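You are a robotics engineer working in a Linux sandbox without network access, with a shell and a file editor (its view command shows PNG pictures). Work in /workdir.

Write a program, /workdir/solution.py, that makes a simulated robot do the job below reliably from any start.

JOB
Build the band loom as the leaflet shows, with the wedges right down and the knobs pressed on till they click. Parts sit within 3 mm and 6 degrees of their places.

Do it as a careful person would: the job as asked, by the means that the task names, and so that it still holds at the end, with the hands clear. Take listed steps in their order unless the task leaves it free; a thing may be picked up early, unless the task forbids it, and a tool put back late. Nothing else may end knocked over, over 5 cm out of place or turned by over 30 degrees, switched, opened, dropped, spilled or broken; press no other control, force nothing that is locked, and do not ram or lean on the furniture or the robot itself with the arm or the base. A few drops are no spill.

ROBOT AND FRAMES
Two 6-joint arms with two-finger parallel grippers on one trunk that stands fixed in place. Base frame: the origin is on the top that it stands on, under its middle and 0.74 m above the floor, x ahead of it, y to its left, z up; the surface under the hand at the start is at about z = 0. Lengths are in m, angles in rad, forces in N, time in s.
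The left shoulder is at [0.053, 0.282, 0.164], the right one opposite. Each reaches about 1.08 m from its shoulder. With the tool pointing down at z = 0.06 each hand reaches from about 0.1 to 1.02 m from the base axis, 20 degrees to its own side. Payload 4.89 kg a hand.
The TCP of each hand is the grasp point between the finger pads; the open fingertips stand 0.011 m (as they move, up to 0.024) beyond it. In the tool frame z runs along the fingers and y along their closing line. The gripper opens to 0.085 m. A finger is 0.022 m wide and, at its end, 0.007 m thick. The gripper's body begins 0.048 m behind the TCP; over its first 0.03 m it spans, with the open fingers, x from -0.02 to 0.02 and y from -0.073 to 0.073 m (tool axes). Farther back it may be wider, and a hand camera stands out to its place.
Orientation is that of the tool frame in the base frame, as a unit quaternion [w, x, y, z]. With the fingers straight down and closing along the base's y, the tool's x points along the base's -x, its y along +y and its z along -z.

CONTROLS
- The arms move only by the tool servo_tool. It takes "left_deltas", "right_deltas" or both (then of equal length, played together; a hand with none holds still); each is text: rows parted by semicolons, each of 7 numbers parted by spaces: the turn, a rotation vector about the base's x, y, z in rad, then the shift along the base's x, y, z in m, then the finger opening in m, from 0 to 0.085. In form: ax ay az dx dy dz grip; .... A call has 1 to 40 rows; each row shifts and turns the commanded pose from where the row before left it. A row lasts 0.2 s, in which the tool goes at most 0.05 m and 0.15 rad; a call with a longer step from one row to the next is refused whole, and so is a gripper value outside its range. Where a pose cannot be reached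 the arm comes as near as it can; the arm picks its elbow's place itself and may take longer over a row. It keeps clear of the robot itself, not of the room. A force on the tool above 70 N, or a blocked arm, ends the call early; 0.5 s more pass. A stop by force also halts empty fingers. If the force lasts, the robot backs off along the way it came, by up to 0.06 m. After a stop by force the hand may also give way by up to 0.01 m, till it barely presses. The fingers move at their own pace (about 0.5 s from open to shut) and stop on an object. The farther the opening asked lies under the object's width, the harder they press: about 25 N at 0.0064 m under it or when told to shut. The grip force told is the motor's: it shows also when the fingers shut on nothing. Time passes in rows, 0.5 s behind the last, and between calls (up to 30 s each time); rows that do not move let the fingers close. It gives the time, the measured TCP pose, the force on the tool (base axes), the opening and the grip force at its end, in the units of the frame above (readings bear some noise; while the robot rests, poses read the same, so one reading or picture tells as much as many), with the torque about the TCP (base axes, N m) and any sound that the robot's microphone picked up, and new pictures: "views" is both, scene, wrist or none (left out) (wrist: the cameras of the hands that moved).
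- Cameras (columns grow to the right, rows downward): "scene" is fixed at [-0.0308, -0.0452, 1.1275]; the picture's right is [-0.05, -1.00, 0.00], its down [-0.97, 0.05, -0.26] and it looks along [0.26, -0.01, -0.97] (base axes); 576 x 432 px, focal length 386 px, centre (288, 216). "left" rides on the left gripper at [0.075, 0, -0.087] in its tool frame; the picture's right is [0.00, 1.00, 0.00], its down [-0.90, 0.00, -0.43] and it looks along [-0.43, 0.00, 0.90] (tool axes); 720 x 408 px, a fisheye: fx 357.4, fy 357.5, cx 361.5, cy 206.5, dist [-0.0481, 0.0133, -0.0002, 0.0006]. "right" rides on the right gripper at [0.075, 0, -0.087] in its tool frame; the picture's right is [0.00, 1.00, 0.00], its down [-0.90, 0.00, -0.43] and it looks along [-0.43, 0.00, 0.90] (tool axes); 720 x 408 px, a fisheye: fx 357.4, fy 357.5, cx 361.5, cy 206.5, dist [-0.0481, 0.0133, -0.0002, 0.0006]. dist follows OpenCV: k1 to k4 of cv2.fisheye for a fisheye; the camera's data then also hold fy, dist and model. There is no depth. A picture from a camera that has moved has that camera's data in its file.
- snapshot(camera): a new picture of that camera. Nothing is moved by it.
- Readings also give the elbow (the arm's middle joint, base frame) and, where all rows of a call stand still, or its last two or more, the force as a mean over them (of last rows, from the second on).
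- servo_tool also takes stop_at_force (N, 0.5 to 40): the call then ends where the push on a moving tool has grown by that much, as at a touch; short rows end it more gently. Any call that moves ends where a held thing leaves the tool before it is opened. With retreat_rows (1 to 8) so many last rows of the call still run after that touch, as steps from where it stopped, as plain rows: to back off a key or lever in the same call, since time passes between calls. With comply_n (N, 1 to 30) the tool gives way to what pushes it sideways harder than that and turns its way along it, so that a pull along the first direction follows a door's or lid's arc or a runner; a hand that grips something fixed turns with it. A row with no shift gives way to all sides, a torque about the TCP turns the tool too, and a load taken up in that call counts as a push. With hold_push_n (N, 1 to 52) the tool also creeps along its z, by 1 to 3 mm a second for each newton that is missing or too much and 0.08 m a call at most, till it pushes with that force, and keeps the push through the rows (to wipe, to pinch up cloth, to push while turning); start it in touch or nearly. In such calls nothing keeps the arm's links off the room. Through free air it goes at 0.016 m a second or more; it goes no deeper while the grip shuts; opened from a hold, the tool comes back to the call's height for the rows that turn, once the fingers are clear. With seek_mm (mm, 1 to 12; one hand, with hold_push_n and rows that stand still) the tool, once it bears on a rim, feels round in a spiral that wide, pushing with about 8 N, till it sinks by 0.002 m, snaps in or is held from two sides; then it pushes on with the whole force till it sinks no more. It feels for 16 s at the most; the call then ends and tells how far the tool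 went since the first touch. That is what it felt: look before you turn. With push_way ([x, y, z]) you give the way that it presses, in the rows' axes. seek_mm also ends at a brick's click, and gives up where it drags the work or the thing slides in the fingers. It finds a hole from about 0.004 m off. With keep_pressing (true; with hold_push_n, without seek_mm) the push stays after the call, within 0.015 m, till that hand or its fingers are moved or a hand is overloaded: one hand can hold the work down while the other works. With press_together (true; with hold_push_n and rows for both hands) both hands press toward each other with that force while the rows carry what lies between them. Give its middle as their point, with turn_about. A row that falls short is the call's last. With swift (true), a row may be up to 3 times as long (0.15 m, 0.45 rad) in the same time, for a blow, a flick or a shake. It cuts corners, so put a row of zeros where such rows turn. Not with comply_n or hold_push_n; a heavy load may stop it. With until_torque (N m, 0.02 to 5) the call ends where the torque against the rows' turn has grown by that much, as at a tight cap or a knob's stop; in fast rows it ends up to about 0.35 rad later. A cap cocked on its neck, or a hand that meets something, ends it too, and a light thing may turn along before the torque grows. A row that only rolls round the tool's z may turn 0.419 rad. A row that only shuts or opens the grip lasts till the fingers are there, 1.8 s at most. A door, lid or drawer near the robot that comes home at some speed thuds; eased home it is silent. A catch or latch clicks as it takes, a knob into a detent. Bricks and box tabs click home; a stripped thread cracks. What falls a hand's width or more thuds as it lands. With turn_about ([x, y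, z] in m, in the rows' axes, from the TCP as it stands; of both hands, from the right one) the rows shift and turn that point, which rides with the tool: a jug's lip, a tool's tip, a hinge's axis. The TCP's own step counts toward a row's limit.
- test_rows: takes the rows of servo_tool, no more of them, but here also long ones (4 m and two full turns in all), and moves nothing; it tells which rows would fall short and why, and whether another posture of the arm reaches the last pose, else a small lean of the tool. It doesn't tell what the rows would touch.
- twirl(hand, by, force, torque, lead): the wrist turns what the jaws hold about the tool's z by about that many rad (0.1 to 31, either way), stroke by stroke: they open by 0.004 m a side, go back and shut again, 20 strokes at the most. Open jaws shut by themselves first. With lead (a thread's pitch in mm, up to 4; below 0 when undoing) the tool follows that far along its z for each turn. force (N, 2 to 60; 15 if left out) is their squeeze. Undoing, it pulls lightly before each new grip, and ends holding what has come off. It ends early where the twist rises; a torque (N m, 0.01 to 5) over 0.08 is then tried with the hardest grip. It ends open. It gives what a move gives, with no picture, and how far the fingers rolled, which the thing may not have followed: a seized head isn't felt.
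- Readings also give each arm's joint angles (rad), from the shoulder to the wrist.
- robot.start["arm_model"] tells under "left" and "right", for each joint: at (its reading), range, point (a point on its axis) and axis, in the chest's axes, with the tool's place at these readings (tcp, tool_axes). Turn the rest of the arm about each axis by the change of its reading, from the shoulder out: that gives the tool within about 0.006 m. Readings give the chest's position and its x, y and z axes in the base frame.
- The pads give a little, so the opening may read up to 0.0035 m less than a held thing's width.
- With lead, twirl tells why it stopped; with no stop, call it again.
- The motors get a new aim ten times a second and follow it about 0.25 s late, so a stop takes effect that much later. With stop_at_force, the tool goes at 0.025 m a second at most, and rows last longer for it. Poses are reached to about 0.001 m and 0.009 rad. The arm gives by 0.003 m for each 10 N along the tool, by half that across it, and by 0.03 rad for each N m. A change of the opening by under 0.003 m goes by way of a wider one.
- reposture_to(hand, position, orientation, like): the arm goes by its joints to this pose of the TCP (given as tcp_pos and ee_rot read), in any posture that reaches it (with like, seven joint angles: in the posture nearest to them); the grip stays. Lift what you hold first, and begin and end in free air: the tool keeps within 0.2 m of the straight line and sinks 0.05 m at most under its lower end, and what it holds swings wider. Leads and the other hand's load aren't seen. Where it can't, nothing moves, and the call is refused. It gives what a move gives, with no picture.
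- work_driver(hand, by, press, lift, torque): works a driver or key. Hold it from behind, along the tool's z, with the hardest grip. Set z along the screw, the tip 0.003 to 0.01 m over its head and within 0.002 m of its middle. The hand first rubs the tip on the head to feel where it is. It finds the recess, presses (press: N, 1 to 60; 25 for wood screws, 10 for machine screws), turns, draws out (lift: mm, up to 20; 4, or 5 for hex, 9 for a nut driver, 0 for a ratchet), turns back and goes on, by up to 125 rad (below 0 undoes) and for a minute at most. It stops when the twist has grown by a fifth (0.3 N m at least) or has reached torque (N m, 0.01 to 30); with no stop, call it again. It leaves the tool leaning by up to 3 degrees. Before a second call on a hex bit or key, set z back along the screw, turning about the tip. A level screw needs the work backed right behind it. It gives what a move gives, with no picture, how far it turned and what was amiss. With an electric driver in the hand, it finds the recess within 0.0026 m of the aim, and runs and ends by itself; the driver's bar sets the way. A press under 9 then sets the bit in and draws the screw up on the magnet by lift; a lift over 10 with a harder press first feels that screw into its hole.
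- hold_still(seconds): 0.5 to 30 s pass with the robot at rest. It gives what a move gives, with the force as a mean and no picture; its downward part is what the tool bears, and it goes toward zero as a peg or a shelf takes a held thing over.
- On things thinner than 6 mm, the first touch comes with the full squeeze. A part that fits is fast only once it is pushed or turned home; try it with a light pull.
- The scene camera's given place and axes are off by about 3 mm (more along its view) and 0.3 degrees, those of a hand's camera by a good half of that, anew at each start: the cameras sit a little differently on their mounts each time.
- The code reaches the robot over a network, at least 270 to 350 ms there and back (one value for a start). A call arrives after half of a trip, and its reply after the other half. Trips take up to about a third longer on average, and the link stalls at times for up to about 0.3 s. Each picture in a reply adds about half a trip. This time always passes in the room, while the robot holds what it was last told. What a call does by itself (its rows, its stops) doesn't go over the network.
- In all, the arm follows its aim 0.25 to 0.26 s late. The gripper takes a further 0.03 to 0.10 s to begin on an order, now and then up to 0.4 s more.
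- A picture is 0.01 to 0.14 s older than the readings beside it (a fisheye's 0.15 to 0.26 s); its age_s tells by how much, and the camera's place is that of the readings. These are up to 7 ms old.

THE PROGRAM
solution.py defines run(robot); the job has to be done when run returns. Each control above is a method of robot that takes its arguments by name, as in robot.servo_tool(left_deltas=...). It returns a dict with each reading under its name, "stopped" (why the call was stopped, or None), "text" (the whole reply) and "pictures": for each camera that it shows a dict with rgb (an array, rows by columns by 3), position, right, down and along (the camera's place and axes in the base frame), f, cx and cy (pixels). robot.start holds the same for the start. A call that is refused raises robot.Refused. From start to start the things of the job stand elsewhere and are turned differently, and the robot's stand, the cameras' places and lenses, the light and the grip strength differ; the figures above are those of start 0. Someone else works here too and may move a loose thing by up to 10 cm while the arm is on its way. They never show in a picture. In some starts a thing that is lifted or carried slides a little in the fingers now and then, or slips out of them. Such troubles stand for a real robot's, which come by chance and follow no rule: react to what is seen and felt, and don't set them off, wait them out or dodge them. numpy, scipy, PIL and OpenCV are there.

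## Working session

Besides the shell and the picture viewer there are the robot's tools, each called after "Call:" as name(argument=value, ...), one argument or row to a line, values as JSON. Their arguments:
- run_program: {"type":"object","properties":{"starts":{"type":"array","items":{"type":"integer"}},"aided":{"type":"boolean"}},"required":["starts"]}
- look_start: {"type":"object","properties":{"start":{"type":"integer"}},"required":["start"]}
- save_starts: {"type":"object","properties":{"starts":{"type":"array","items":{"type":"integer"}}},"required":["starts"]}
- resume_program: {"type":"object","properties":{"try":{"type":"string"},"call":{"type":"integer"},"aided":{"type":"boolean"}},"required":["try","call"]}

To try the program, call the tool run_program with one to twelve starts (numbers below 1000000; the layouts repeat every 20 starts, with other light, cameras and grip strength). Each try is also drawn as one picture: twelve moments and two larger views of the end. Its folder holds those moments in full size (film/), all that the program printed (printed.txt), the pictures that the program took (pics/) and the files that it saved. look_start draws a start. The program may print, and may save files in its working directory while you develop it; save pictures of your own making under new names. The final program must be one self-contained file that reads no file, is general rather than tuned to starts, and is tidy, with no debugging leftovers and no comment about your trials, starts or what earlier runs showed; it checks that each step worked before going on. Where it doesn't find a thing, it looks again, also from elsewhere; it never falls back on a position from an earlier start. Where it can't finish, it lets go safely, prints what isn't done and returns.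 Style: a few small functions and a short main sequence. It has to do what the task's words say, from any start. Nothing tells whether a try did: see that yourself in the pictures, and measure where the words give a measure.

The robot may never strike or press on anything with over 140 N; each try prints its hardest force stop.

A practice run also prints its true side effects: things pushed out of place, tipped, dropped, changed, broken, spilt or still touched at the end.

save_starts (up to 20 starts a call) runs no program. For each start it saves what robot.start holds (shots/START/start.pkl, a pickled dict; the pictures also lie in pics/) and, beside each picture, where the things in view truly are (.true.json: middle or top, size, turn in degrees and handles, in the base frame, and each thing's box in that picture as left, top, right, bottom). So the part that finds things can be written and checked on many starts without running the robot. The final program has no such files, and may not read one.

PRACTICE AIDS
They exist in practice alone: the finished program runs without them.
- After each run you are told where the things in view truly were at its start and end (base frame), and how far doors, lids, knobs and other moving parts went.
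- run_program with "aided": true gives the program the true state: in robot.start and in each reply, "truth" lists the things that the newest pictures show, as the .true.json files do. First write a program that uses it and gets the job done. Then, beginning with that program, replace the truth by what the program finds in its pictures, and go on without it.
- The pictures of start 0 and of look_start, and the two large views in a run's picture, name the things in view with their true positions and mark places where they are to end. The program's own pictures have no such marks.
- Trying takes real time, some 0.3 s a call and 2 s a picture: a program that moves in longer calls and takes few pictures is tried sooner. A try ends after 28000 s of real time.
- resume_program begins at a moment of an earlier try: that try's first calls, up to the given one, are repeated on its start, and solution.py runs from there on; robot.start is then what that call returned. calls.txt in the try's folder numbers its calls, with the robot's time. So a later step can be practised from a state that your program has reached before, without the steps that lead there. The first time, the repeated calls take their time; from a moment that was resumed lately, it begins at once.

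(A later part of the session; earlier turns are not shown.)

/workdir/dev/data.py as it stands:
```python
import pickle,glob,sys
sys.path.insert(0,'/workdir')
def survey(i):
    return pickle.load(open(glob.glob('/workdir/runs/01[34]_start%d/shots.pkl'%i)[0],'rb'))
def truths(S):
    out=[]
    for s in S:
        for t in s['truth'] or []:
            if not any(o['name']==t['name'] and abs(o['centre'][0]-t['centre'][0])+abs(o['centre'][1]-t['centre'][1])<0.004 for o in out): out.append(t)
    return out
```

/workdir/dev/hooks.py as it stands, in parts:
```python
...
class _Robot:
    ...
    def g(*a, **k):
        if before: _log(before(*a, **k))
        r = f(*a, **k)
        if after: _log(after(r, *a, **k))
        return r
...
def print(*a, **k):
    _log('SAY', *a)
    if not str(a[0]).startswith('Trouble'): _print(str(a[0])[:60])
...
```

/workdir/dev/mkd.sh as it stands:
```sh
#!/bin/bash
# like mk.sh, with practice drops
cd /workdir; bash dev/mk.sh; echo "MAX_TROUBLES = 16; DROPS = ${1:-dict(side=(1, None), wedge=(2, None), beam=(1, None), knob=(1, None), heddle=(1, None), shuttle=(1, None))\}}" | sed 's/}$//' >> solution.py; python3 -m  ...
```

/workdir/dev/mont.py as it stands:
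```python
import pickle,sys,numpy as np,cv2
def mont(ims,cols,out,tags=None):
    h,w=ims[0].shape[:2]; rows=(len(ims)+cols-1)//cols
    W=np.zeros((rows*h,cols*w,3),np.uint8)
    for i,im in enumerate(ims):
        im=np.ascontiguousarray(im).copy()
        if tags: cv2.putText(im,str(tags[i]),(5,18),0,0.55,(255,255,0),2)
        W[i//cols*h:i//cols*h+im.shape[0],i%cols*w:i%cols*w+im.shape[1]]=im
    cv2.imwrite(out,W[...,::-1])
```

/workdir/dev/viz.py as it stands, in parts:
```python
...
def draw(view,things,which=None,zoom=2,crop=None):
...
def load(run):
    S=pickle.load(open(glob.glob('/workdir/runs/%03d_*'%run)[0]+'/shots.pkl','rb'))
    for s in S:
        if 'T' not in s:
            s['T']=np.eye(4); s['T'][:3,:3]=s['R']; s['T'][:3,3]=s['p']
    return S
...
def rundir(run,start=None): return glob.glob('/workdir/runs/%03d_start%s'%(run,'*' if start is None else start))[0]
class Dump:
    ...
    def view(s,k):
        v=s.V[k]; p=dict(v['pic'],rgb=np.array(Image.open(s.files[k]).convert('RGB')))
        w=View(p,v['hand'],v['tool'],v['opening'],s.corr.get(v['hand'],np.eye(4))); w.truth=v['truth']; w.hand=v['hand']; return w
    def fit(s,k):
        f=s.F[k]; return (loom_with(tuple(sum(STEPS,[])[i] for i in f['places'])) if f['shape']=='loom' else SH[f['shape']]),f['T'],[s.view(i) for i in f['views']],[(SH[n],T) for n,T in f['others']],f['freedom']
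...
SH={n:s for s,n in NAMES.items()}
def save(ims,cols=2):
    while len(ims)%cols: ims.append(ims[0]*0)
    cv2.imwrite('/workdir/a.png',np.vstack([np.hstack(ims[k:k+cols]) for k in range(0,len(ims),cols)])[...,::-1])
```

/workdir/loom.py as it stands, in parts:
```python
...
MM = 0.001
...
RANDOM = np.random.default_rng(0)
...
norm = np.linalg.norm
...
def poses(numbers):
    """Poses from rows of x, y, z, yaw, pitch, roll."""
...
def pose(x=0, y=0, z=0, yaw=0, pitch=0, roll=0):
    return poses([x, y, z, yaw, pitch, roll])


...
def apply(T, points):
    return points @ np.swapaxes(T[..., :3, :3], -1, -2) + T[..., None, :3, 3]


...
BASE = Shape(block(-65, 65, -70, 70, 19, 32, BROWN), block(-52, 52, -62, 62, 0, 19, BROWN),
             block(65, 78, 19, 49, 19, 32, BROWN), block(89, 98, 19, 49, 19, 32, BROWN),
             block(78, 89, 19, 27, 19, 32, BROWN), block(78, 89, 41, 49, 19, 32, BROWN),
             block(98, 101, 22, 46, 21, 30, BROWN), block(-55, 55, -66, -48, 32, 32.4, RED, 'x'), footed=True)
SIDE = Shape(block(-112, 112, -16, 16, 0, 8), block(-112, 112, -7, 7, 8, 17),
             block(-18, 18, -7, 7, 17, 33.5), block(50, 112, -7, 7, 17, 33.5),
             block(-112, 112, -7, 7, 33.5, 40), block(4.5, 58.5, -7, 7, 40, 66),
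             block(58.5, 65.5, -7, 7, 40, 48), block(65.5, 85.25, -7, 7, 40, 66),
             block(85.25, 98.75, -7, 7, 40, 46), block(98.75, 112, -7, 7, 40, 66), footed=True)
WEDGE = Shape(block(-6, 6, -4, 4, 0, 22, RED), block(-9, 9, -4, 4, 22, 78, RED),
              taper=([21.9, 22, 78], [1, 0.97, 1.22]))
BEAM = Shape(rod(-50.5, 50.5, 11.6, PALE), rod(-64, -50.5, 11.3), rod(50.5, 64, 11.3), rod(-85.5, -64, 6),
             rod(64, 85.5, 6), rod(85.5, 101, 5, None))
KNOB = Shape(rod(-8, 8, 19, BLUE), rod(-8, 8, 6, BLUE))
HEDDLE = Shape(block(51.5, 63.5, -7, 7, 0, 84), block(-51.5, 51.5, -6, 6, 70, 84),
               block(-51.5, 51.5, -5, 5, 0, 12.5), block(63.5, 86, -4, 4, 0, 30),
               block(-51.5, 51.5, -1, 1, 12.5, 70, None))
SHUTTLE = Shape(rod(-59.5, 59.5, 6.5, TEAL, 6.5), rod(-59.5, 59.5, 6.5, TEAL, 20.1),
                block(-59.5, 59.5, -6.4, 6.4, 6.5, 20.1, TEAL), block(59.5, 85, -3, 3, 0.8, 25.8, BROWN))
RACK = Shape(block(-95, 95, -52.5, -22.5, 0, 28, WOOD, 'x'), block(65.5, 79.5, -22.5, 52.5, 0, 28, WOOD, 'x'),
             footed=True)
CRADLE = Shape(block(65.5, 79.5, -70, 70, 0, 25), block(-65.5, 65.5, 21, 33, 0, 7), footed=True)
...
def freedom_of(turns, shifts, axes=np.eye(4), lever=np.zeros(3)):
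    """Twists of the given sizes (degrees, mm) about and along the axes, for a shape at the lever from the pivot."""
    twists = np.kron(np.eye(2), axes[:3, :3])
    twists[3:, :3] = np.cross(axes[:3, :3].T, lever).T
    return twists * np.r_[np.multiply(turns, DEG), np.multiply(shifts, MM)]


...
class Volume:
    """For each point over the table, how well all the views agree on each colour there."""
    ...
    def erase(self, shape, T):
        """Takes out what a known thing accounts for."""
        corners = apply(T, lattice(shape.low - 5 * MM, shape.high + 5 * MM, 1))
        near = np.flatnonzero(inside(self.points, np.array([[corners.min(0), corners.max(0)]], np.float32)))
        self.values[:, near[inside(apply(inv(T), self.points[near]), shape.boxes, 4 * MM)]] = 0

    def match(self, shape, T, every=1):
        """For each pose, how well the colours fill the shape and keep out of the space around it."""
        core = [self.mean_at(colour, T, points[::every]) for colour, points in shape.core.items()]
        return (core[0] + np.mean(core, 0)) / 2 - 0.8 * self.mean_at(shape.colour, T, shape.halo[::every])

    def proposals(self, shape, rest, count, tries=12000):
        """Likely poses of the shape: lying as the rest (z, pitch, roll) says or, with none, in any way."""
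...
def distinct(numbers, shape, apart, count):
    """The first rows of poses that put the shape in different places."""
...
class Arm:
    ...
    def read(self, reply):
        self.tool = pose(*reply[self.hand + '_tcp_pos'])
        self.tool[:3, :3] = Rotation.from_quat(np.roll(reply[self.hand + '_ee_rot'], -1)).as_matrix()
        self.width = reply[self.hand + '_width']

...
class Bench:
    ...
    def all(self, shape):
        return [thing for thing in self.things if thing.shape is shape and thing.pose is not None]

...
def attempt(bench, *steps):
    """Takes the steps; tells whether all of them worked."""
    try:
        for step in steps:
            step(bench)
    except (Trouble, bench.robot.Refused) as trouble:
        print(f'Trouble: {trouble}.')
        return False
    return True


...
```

```bash
cd /workdir; cat > dev/brief.py <<'E'
"""condensed log: brief.py RUN:START [from call] [to call]"""
import sys,re,glob
run,start=sys.argv[1].split(':'); lo=int(sys.argv[2]) if len(sys.argv)>2 else 0; hi=int(sys.argv[3]) if len(sys.argv)>3 else 9999
out=[]
for l in open('/workdir/runs/%03d_start%s/log.txt'%(int(run),start)):
    m=re.match(r'\[(\d+)\]\s+(.*)',l)
    if not m: out.append(l.strip()); continue
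    c,t=int(m.group(1)),m.group(2)
    if not lo<=c<=hi: continue
    if t.startswith('PICK'): w=t.split(); out.append('%s%s%s'%(w[2][0].upper(),w[1][:2],'' if w[8]=='0' else '/'+w[8]))
    elif t.startswith('search') and c>50: w=t.split(); out.append('(%s %s @%s e%s)'%(w[1][:2],[x for x in w if x.startswith('q')][0],','.join(w[w.index('at')+1:w.index('at')+4]),','.join(w[w.index('err')+1:]) if 'err' in w else '?'))
    elif t.startswith('SAY'): out.append('[%d]%s\n'%(c,t[4:].replace('Trouble: the ','!').replace('Trouble: ','!')) if 'practice' not in t else '')
    elif t.startswith('DROP'): out.append('\n[%d]%s'%(c,t))
    elif t.startswith(('STAND','NUDGE','ASIDE','CLICK','INSPECT','CENTRE')): out.append(t.split()[0].lower())
    elif t.startswith(('CRASH','END','site')): out.append(t)
print(' '.join(out))
E
for s in 112 104 103; do echo == $s; python3 dev/brief.py 28:$s | cut -c1-260; done; cat /tmp/d1.txt /tmp/d2.txt | grep -c " ok"; grep -h -E "FAIL|CRASH" /tmp/d1.txt /tmp/d2.txt | cut -c1-200
```

```text
== 112
site 45 23 -16 Lba Lsi 
[58]DROP side share 0.35 at 294 -114 8  (si q0.55 @292,-109,0 e1,1,0) site 0 0 0 Lsi Lsi/20 Lwe Lwe 
[114]DROP wedge share 0.31 at 445 190 45  (we q0.69 @442,185,4 e1,2,1) aside stand Lwe/1 Rwe/42 Lwe Lwe Lbe 
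[183]DROP beam share 0.95 at 267 -47 97  (be q0.57 @264,-76,11 e-1,2,-1) Rbe/20 Lbe Rkn/45 
[228]DROP knob share 0.86 at 397 -59 95  (kn q0.57 @442,-61,8 e1,1,0) Rkn/45 click aside Rkn/44 Lkn click Lhe 
[294]DROP heddle share 0.84 at 311 172 90  (he q0.47 @313,184,0 e0,1,0) Lhe Rsh 
[321]DROP shuttle share 0.48 at 364 -331 58  (sh q0.58 @355,-345,0 e0,2,-1) Rsh inspect centre Lkn centre Rkn inspect [387]!shuttle does not sit in its place.
 (sh q0.45 @274,-4,57 e-0,1,-1) Rsh/7 inspect centre Rsh inspect [431]The loom is built.
 END t=1365 cpu=270
== 104
site 0 0 0 aside Rkn/45 Rsi 
[58]DROP side share 0.38 at 324 -127 18  (si q0.56 @323,-124,0 e0,2,0) site 0 0 0 Rsi Lsi Lwe Lwe 
[115]DROP wedge share 0.58 at 267 218 44  (we q0.64 @270,217,4 e0,0,0) aside stand Lwe/19 Rwe/42 [142]!right arm was stopped: stopped in row 29 (right hand): the arm was blocked; the commanded pose is now the measured one.
 (we q0.57 @511,-192,8 e1,2,0) Rwe/41 [151]!right arm was stopped: stopped in row 26 (right hand): the arm was blocked; the commanded pose is now the measured one.
 (we q0.57 @511,-193,8 e1,1,0) (kn q0.51 @491,-246,21 e1,1,1) Rwe/41 [160]!right arm was stopped: stopped in row 26 (right hand): the arm was blocked (hand on something outside); the commanded pose is now the measured one.
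 [162]!right arm was stopped: stopped in row 2 (right hand): the arm was blocked; the commanded pose is now the measured one.
 (we q0.49 @511,-192,8 e1,2,0) Rwe/41 [169]!right arm was stopped: stopped in row 27 (right hand): the arm was blocked; the commanded pose is now the measured one.
 (we q0.58 @511,-192,8 e1,2,1) Rwe/40 [178]!right arm was stopped: stopped in row 28 (right hand): the arm was blocked (hand on something outside); the commanded pose is now the measured one.
 (we q0.60 @511,-193,8 e1,1,1) Rwe/40 [187]!right arm was stopped: stopped in row 26 (right hand): the arm was blocked; the commanded pose is now the measured one.
 (we q0.57 @512,-193,8 e2,1,1) Rwe/41 [196]!right arm was stopped: stopped in row 26 (right hand): the arm was blocked (hand on something outside); the commanded pose is now the measured one.
 (we q0.65 @511,-193,8 e1,1,1) Rwe/40 [205]!right arm was stopped: stopped in row 25 (right hand): the arm was blocked; the commanded pose is now the measured one.
 (we q0.56 @511,-193,8 e1,2,1) Rwe/39 Lwe/20 Lwe/44 Rbe 
[257]DROP beam share 0.58 at 242 -215 64  (be q0.22 @513,13,11 e189,243,-9) (be q0.28 @499,15,11 e176,245,-9) Rbe Rbe [309]!beam is not where it was.
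 (be q0.22 @205,-17,76 e8,-27,25) (be q0.32 @499,14,11 e299,4,-41) Rbe [346]!beam is not where it was.
 (be q0.22 @503,40,20 e306,29,-32) (be q0.32 @498,14,11 e299,4,-41) Rbe [383]!beam is not where it was.
 (be q0.30 @480,-121,47 e284,-125,-12) (be q0.33 @499,14,11 e300,4,-41) Rbe [420]!beam is not where it was.
 [423]Not done: beam not in place, knob not in place, knob not in place, heddle not in place, shuttle not in place.
 END t=1579 cpu=456
== 103
site 45 -38 -10 Rba [44]!base is not where it was.
 (lo q0.56 @128,57,0 e-0,-1,0) site 95 -58 -6 Rba aside Rkn/44 Rsi 
[76]DROP side share 0.37 at 280 -133 13  (si q0.57 @301,-138,0 e-0,-1,-0) site 0 0 0 Rsi Lsi Lwe Lwe 
[133]DROP wedge share 0.52 at 255 177 45  (we q0.54 @277,181,8 e1,0,0) aside Lwe/3 Lwe/42 Lwe Lwe/19 Rbe 
[193]DROP beam share 0.50 at 436 -167 56  (be q0.52 @432,-169,11 e-1,-2,0) Rbe Rbe Lkn 
[232]DROP knob share 0.97 at 284 128 95  (kn q0.37 @302,116,8 e-0,1,-4) (kn q0.26 @302,116,8 e-0,1,-4) aside Lkn/45 Lkn click Lkn [300]!knob is not where it was.
 (kn q0.31 @301,122,8 e0,1,-4) (kn q0.23 @129,72,75 e8,-8,23) Lkn [337]!knob is not where it was.
 (kn q0.32 @301,122,8 e-0,1,-4) (kn q0.16 @301,122,8 e-0,1,-4) Lkn [374]!knob is not where it was.
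 (kn q0.23 @311,122,19 e10,1,7) (kn q0.23 @134,73,75 e13,-7,23) Lkn [411]!knob is not where it was.
 (kn q0.41 @301,122,8 e0,1,-4) Rkn/45 [423]!knob is not where it was.
 (kn q0.30 @301,121,8 e-0,0,-4) (kn q0.13 @95,63,16 e-26,-17,-36) Rkn/45 [460]!knob is not where it was.
 (kn q0.35 @301,121,8 e-0,0,-4) (kn q0.25 @126,81,76 e5,1,24) Rkn/45 [497]!knob is not where it was.
 (kn q0.31 @301,121,8 e0,0,-4) (kn q0.16 @311,124,19 e10,3,7) Rkn/45 [534]!knob is not where it was.
 (kn q0.29 @301,121,8 e0,0,-4) (kn q0.12 @95,60,14 e-26,-20,-38) Rkn/45 [571]!knob is not where it was.
 (kn q0.40 @301,121,8 e-0,-0,-4) Rkn/45 [582]!knob is not where it was.
 (kn q0.31 @300,121,8 e-1,-0,-4) (kn q0.18 @301,122,8 e-0,1,-4) Rkn/45 [619]!knob is not where it was.
 [622]Not done: knob not in place, heddle not in place, shuttle not in place.
 END t=2252 cpu=609
122
```

```bash
cd /workdir; for s in 110 119 101; do echo == $s; python3 dev/brief.py 28:$s | sed 's/; the commanded pose is now the measured one//' | cut -c1-230; done
```

```text
== 110
site -20 -8 -12 Lba Lsi 
[58]DROP side share 0.84 at 421 132 18  (si q0.26 @354,434,16 e-25,327,-19) (si q0.30 @416,139,25 e4,1,-4) site 0 0 0 Lsi Lsi [117]!side is not where it was.
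 (si q0.33 @357,434,16 e-24,327,-19) (si q0.27 @272,534,16 e-97,425,-19) Lsi [154]!side is not where it was.
 (si q0.52 @409,139,14 e-0,0,0) aside stand Lsi/29 Rsi Lwe Lwe 
[215]DROP wedge share 0.80 at 231 152 46  (we q0.65 @251,168,8 e0,0,0) aside Lwe/3 Lwe/42 Lwe Lwe Rbe 
[276]DROP beam share 0.62 at 317 -133 55  (be q0.49 @317,-132,10 e1,1,-1) Rbe Rbe Lkn/45 
[319]DROP knob share 0.76 at 349 75 130  (kn q0.55 @422,35,8 e0,0,0) Lkn/44 click aside Lkn/44 Lkn click Lhe/20 
[385]DROP heddle share 0.97 at 256 35 119  (he q0.25 @193,4,8 e-60,-23,-12) (he q0.32 @251,-13,0 e-2,-40,-20) Lhe [421]!heddle is not where it was.
 (he q0.21 @287,72,43 e29,3,-21) (he q0.27 @314,454,7 e60,469,-55) Lhe [457]!heddle is not where it was.
 (he q0.23 @312,74,8 e59,47,-12) (he q0.25 @302,497,8 e49,470,-12) Lhe [493]!heddle is not where it was.
 (he q0.23 @198,43,0 e-55,16,-20) (he q0.31 @201,49,0 e-52,22,-20) Lhe [529]!heddle is not where it was.
 (he q0.32 @200,74,8 e-53,47,-12) (he q0.23 @375,626,7 e138,561,-55) Lhe [565]!heddle is not where it was.
 (he q0.28 @250,-7,0 e-3,-34,-20) (he q0.25 @203,48,0 e-50,21,-20) Lhe [601]!heddle is not where it was.
 (he q0.25 @288,52,8 e35,25,-12) (he q0.30 @251,-13,0 e-2,-40,-20) Lhe [637]!heddle is not where it was.
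 (he q0.26 @191,5,8 e-62,-22,-12) (he q0.31 @187,84,0 e-66,57,-20) Lhe [673]!heddle is not where it was.
 (he q0.30 @215,526,7 e3,503,-55) (he q0.24 @225,507,7 e12,493,-55) Lhe [709]!heddle is not where it was.
 [712]Not done: heddle not in place, shuttle not in place.
 END t=2737 cpu=820
== 119
site 3 39 26 Lba aside Lkn/44 Lsi 
[67]DROP side share 0.70 at 257 91 10  (si q0.61 @276,95,0 e-1,-0,-0) site 0 0 0 Lsi Rsi Lwe Lwe 
[140]DROP wedge share 0.78 at 234 114 46  (we q0.67 @231,148,4 e-1,1,1) aside stand Lwe/1 Rwe/42 Lwe/19 Lwe Rbe 
[212]DROP beam share 0.54 at 415 -237 57  (be q0.56 @415,-234,11 e-1,-0,0) aside Rbe Rbe Rbe Lkn 
[260]DROP knob share 0.87 at 364 112 108  (kn q0.63 @348,121,21 e-1,-0,1) Lkn click aside Rkn Rkn/45 [307]!knob slipped out of the hand.
 (kn q0.55 @359,86,8 e-1,1,0) aside Lkn/45 Lkn click Lhe/20 
[354]DROP heddle share 0.29 at 259 267 48  (he q0.29 @364,-89,8 e87,-396,19) (he q0.26 @384,446,8 e107,139,19) Lhe [391]!heddle is not where it was.
 (he q0.49 @257,271,34 e-0,1,1) aside stand Lhe/15 [417]!heddle met something on its way down.
 [419]!heddle met something on its way down.
 [421]!heddle met something on its way down.
 [423]!heddle met something on its way down.
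 [425]!heddle met something on its way down.
 [427]!heddle met something on its way down.
 [430]!heddle met something on its way down.
 [433]!heddle met something on its way down.
 [435]!heddle met something on its way down.
 [436]!heddle slipped out of the hand.
 [439]Not done: heddle not in place, shuttle not in place.
 END t=1468 cpu=330
== 101
site -22 4 -1 Lba Lsi 
[58]DROP side share 0.84 at 300 165 12  (si q0.65 @297,174,0 e1,0,0) site 0 0 0 Lsi [81]!side does not sit in its place.
 (si q0.68 @290,129,0 e0,-0,-0) site 0 0 0 Lsi [94]!side slipped out of the hand.
 (si q0.64 @301,196,16 e1,0,-1) site 0 0 0 aside stand Lsi/8 Rsi Rsi Lwe Lwe 
[171]DROP wedge share 0.97 at 250 125 86  (we q0.63 @283,297,6 e1,1,-0) aside nudge (we q0.72 @254,135,10 e1,-0,-0) Lwe Lwe Lwe Rbe 
[234]DROP beam share 0.53 at 434 -58 55  (be q0.53 @448,-86,11 e2,0,0) Rbe Rbe Rkn/44 
[272]DROP knob share 0.70 at 386 -103 87  (kn q0.68 @410,-75,8 e1,0,0) Rkn/44 [287]!knob slipped out of the hand.
 (kn q0.62 @416,-106,8 e1,-0,0) Rkn/44 click aside Rkn Lkn/45 click Lhe 
[353]DROP heddle share 0.31 at 333 368 47  (he q0.28 @562,-6,0 e235,-421,11) (he q0.38 @314,475,7 e-2,20,-24) aside nudge (he q0.22 @304,425,0 e-19,6,11) aside nudge (he q0.33 @330,363,7 e5,-16,-23) aside nudge [411]!left arm was 
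 (he q0.24 @361,458,8 e42,45,19) (he q0.33 @325,411,8 e6,-2,19) aside nudge (he q0.24 @277,384,0 e-53,-29,11) aside nudge (he q0.27 @321,351,7 e51,-62,-23) aside nudge [468]!left arm was stopped: stopped in row 18 (left hand): the
 (he q0.26 @314,399,0 e-1,-16,11) (he q0.35 @251,436,8 e-64,21,19) aside nudge (he q0.30 @344,379,0 e1,-31,9) aside nudge (he q0.24 @355,447,0 e43,38,12) aside [524]!no good spot was found for the heddle.
 (he q0.24 @364,435,8 e52,26,20) (he q0.30 @319,444,0 e7,35,12) aside [556]!no good spot was found for the heddle.
 (he q0.26 @223,101,0 e-89,-308,12) (he q0.30 @360,523,7 e90,111,-23) aside [588]!no good spot was found for the heddle.
 (he q0.36 @313,378,8 e1,-31,20) aside [614]!no good spot was found for the heddle.
 (he q0.24 @332,400,0 e20,-9,12) (he q0.30 @255,435,0 e-57,26,12) aside [645]!no good spot was found for the heddle.
 (he q0.23 @339,440,8 e27,31,20) (he q0.29 @287,586,7 e-27,219,-23) aside [677]!no good spot was found for the heddle.
 [678]Not done: heddle not in place, shuttle not in place.
 END t=2619 cpu=866
```

```bash
cd /workdir; cat > dev/t_seen.py <<'E'
"""views after a call: t_seen.py RUN:START:CALL[:n] ..."""
from viz import *
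ims=[]
for a in sys.argv[1:]:
    run,start,call,*n=map(int,a.split(':')); D=Dump(rundir(run,start)); ks=[k for k,v in enumerate(D.V) if v['call']>call][:n[0] if n else 3]
    for k in ks:
        im=D.view(k).picture['rgb'][:340,130:590].copy(); cv2.putText(im,'%d v%d c%d'%(start,k,D.V[k]['call']),(2,14),0,0.5,(255,255,0)); ims.append(im)
save(ims,3)
E
rm a.png; python3 dev/t_seen.py 28:110:58 28:110:385 28:119:354 28:101:353 28:103:232
```

```text
(no output)
```

View /workdir/a.png

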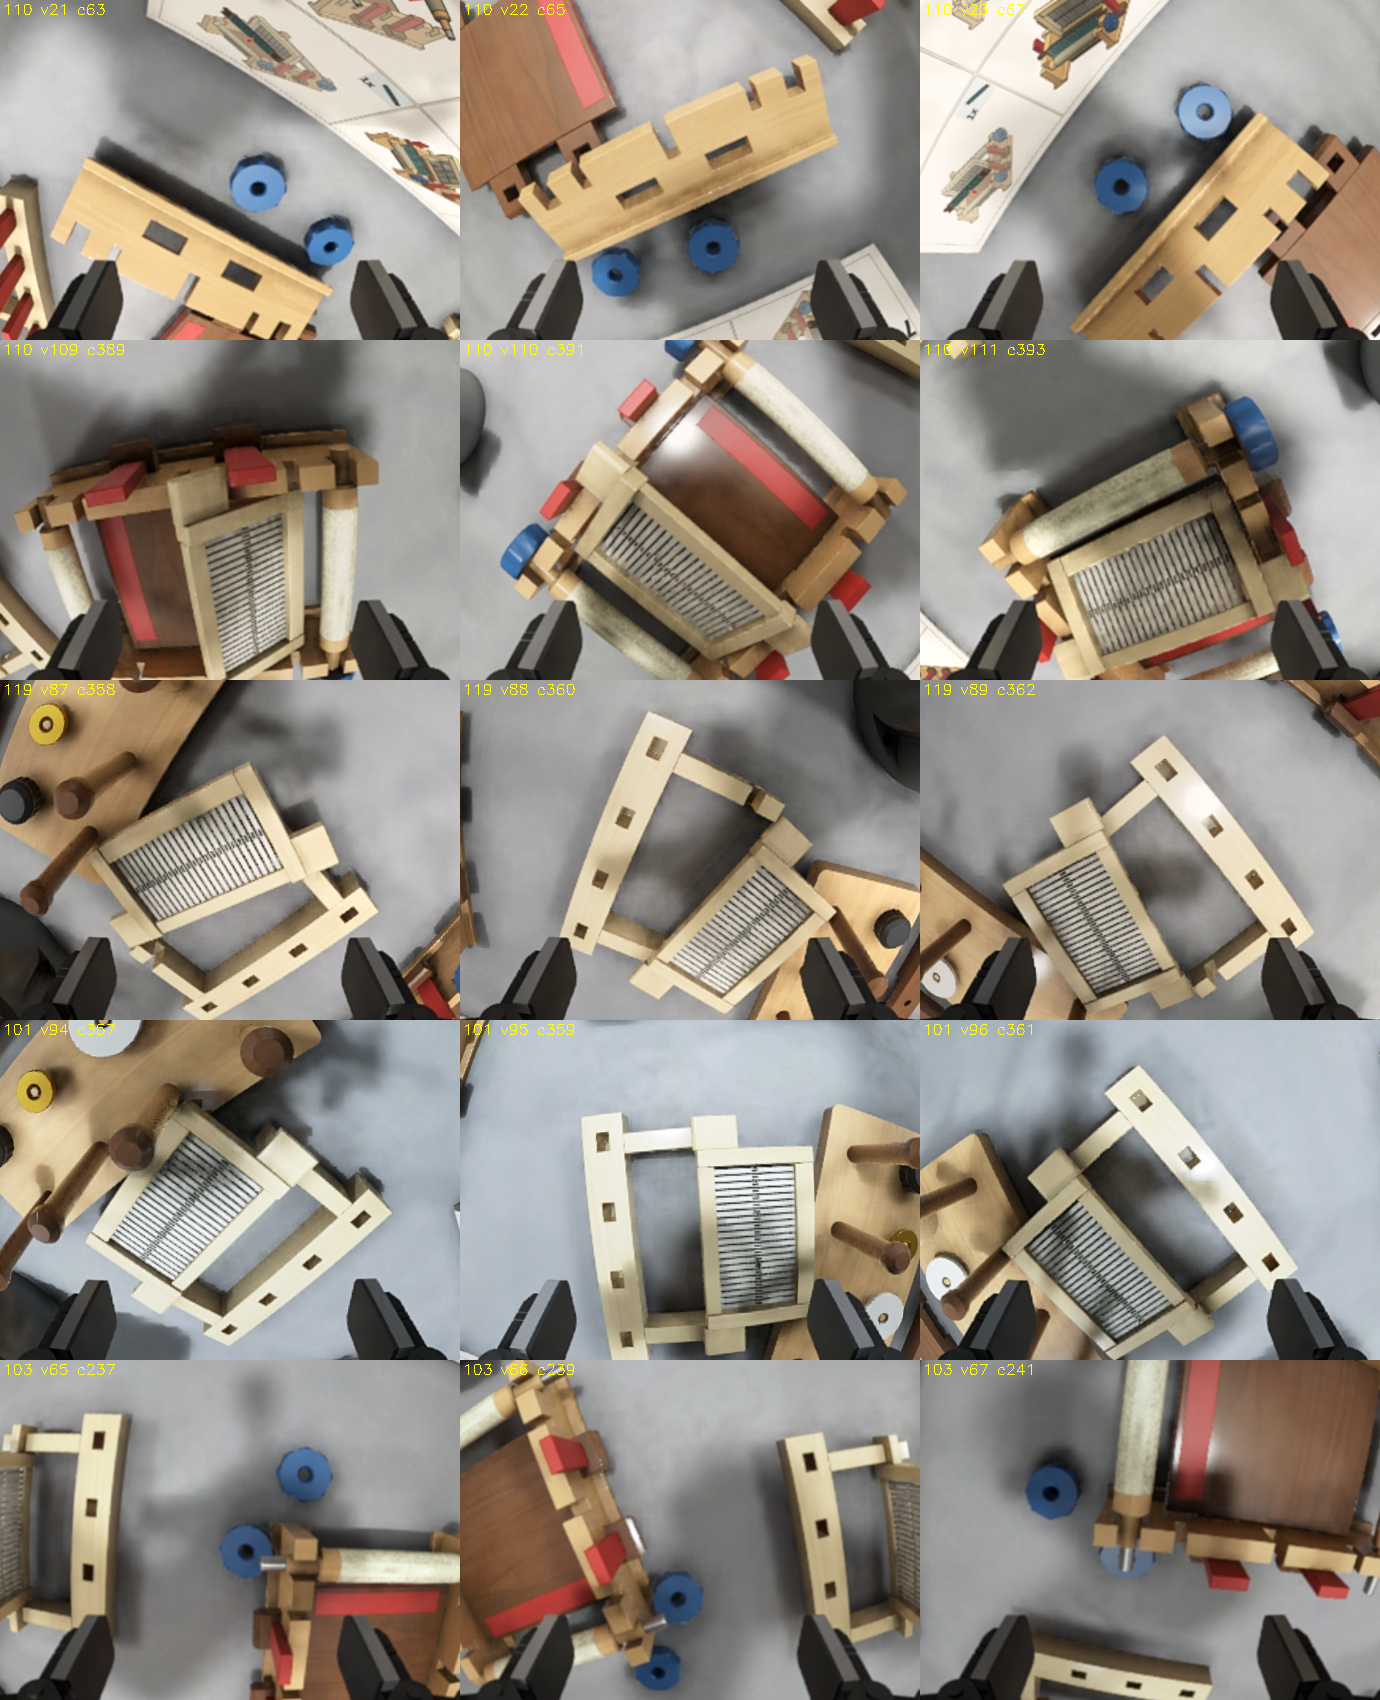

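```bash
cd /workdir; cat > dev/bench_drop.py <<'E'
"""collects look_again view sets after drops -> /workdir/dev/cases.pkl"""
from viz import *
import re
TN={BASE:'loom base',SIDE:'loom side',WEDGE:'loom wedge',BEAM:'loom beam',KNOB:'beam knob',HEDDLE:'heddle',SHUTTLE:'stick shuttle',RACK:'wedge holder',CRADLE:'beam holder'}
def cases(run,start):
    d=rundir(run,start); D=Dump(d); L=open(d+'/log.txt').read().split('\n'); out=[]; last=None
    for k,l in enumerate(L):
        m=re.match(r'\[(\d+)\] (DROP (\w+) share \S+ at (\S+) (\S+) (\S+)|SAY Trouble: the (\w+) slipped)',l)
        if not m: continue
        call=int(m.group(1)); name=m.group(3) or m.group(7); ks=[j for j,v in enumerate(D.V) if v['call']>call][:3]
        if len(ks)<3: continue
        # others: from the first fit on these views, or the next fit
        f=next((f for f in D.F if max(f['views'])>=ks[0]),None); g=[f for f in D.F if max(f['views'])<ks[0] and f['who']=='take'][-1]
        others=list(g['others'])
        at=np.mean([D.V[j]['pic']['position']+0.28*np.array(D.V[j]['pic']['along']) for j in ks],0)
        T=[np.array(t['centre']) for j in ks for t in D.V[j]['truth'] or [] if t['name']==TN[SH[name]]]
        O=[apply(P,SH[n].middle[None])[0] for n,P in others if n==name]
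        T=[c for c in T if all(norm(c-o)>0.012 for o in O)]
        if not T: continue
        out.append(dict(id='%d:%d:%d'%(run,start,call),name=name,dir=d,views=ks,others=others,at=at,centre=min(T,key=lambda c:norm(c-at))))
    return out
if __name__=='__main__':
    C=pickle.load(open('/workdir/dev/cases.pkl','rb')) if os.path.exists('/workdir/dev/cases.pkl') else []
    for d in sorted(glob.glob('/workdir/runs/%03d_*'%int(sys.argv[1]))):
        for c in cases(int(sys.argv[1]),int(d.split('start')[1])):
            if c['id'] not in [o['id'] for o in C]: C.append(c); print(c['id'],c['name'],(c['centre']*1000).round(),'%.0f'%(norm((c['centre']-c['at'])[:2])*1000))
    pickle.dump(C,open('/workdir/dev/cases.pkl','wb'))
E
export OMP_NUM_THREADS=1; python3 dev/bench_drop.py 28;  python3 dev/bench_drop.py 27
```

```text
28:101:58 side [296. 174.  33.] 10
28:101:94 side [305. 228.  12.] 27
28:101:171 wedge [254. 135.  49.] 11
28:101:234 beam [440. -92.  11.] 34
28:101:272 knob [409. -75.   8.] 36
28:101:287 knob [ 415. -106.    8.] 13
28:101:353 heddle [327. 415.  31.] 47
28:103:76 side [ 301. -137.   33.] 23
28:103:133 wedge [314. 191.  10.] 62
28:103:193 beam [ 428. -161.   11.] 11
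28:103:232 knob [302. 115.  12.] 23
28:104:58 side [ 323. -126.   33.] 2
28:104:115 wedge [271. 178.   4.] 41
28:104:257 beam [-282. -125. -729.] 533
28:110:58 side [379. 140.  30.] 43
28:110:215 wedge [267. 203.  10.] 61
28:110:276 beam [ 308. -132.   11.] 9
28:110:319 knob [422.  35.   8.] 83
28:110:385 heddle [253.  27.  62.] 12
28:112:58 side [ 291. -110.   33.] 5
28:112:114 wedge [467. 213.   4.] 32
28:112:183 beam [271. -83.  12.] 37
28:112:228 knob [441. -62.   8.] 43
28:112:294 heddle [313. 183.  42.] 11
28:112:321 shuttle [ 355. -347.   14.] 19
28:119:67 side [277.  95.  33.] 21
28:119:140 wedge [220. 110.   4.] 14
28:119:212 beam [ 410. -229.   11.] 9
28:119:260 knob [349. 121.  20.] 16
28:119:307 knob [360.  85.   8.] 73
28:119:354 heddle [277. 307.  31.] 45
27:92:126 wedge [394. 191.   4.] 50
27:97:140 wedge [202. 214.  10.] 86
```

```bash
cd /workdir; cat > dev/t_tumble.py <<'E'
from viz import *
import time
C=pickle.load(open('/workdir/dev/cases.pkl','rb')); _D={}
def load(c,n=None):
    D=_D.setdefault(c['dir'],None) or Dump(c['dir']); _D[c['dir']]=D
    V=[D.view(k) for k in c['views'][:n]]; others=[(SH[n],T) for n,T in c['others']]; vol=Volume(V)
    for s,T in others: vol.erase(s,T)
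    return SH[c['name']],V,others,vol
def case(i): return next(c for c in C if c['id']==i)
HARD=['28:110:58','28:110:385','28:119:354','28:101:353','28:103:232']
if __name__=='__main__':
    ims=[]; R={}
    for i in HARD:
        c=case(i); sh,V,others,vol=load(c); t=time.time()
        n=np.c_[np.zeros((20000,3)),Rotation.random(20000,RANDOM).as_euler('ZYX')]; n[:,:3]=c['centre']-apply(poses(n),sh.middle[None])[:,0]+RANDOM.normal(size=(20000,3))*0.002
        n=distinct(n[np.argsort(-vol.match(sh,poses(n)))],sh,15*MM,40)
        F=[fit(sh,T,V,others,freedom_of([6]*3,[4]*3,lever=T[:3,3]-apply(T,sh.middle[None])[0])) for T in poses(n)]
        F=sorted(F,key=lambda f:-f.quality)[:5]; F=[fit(sh,f.pose,V,others,freedom_of([2]*3,[2]*3)) for f in F]; f=max(F,key=lambda f:f.quality); R[i]=f.pose
        cand=vol.proposals(sh,None,8)
        print(i,c['name'],'q %.2f n %d/%d'%(f.quality,f.count,len(sh.edges)),'match %.2f'%vol.match(sh,f.pose[None])[0],'err',((apply(f.pose,sh.middle[None])[0]-c['centre'])*1000).round(),'up',f.pose[2,:3].round(2),'| decoys',vol.match(sh,cand).round(2),(norm(apply(cand,sh.middle[None])[:,0]-c['centre'],axis=1)*1000).round())
        ims+=[draw(v,[(sh,f.pose)]+others,[0],1,(400,300)) for v in V]
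    save(ims,3); pickle.dump(R,open('/workdir/dev/refs.pkl','wb'))
E
rm a.png; OMP_NUM_THREADS=1 python3 dev/t_tumble.py
```

```text
28:110:58 side q 0.50 n 1273/768 match 0.63 err [-0.  0.  0.] up [-0.   -0.88  0.48] | decoys [0.69 0.66 0.65 0.64 0.63 0.61 0.58 0.58] [248.  21. 351. 349.  27. 233. 299. 248.]
28:110:385 heddle q 0.46 n 1040/744 match 0.53 err [-0.  1.  1.] up [-0.    0.81 -0.58] | decoys [0.45 0.44 0.43 0.43 0.4  0.37 0.36 0.36] [ 8. 38. 12. 32. 82. 71. 44. 48.]
28:119:354 heddle q 0.56 n 1114/744 match 0.60 err [-0.  1.  0.] up [ 0.07 -1.    0.01] | decoys [0.62 0.43 0.43 0.42 0.42 0.41 0.4  0.39] [  3.  66.  37.  99.  77. 112.  91.  13.]
28:101:353 heddle q 0.57 n 1095/744 match 0.55 err [ 1.  1. -0.] up [-0.    1.   -0.09] | decoys [0.54 0.47 0.47 0.46 0.45 0.43 0.42 0.4 ] [290. 134.  92. 307. 268.  51. 126. 283.]
28:103:232 knob q 0.58 n 234/174 match 0.39 err [ 0. -0.  1.] up [-0.98 -0.06 -0.17] | decoys [0.85 0.84 0.84 0.82 0.82 0.82 0.82 0.81] [71. 74. 76. 73. 74. 72. 72. 74.]
```

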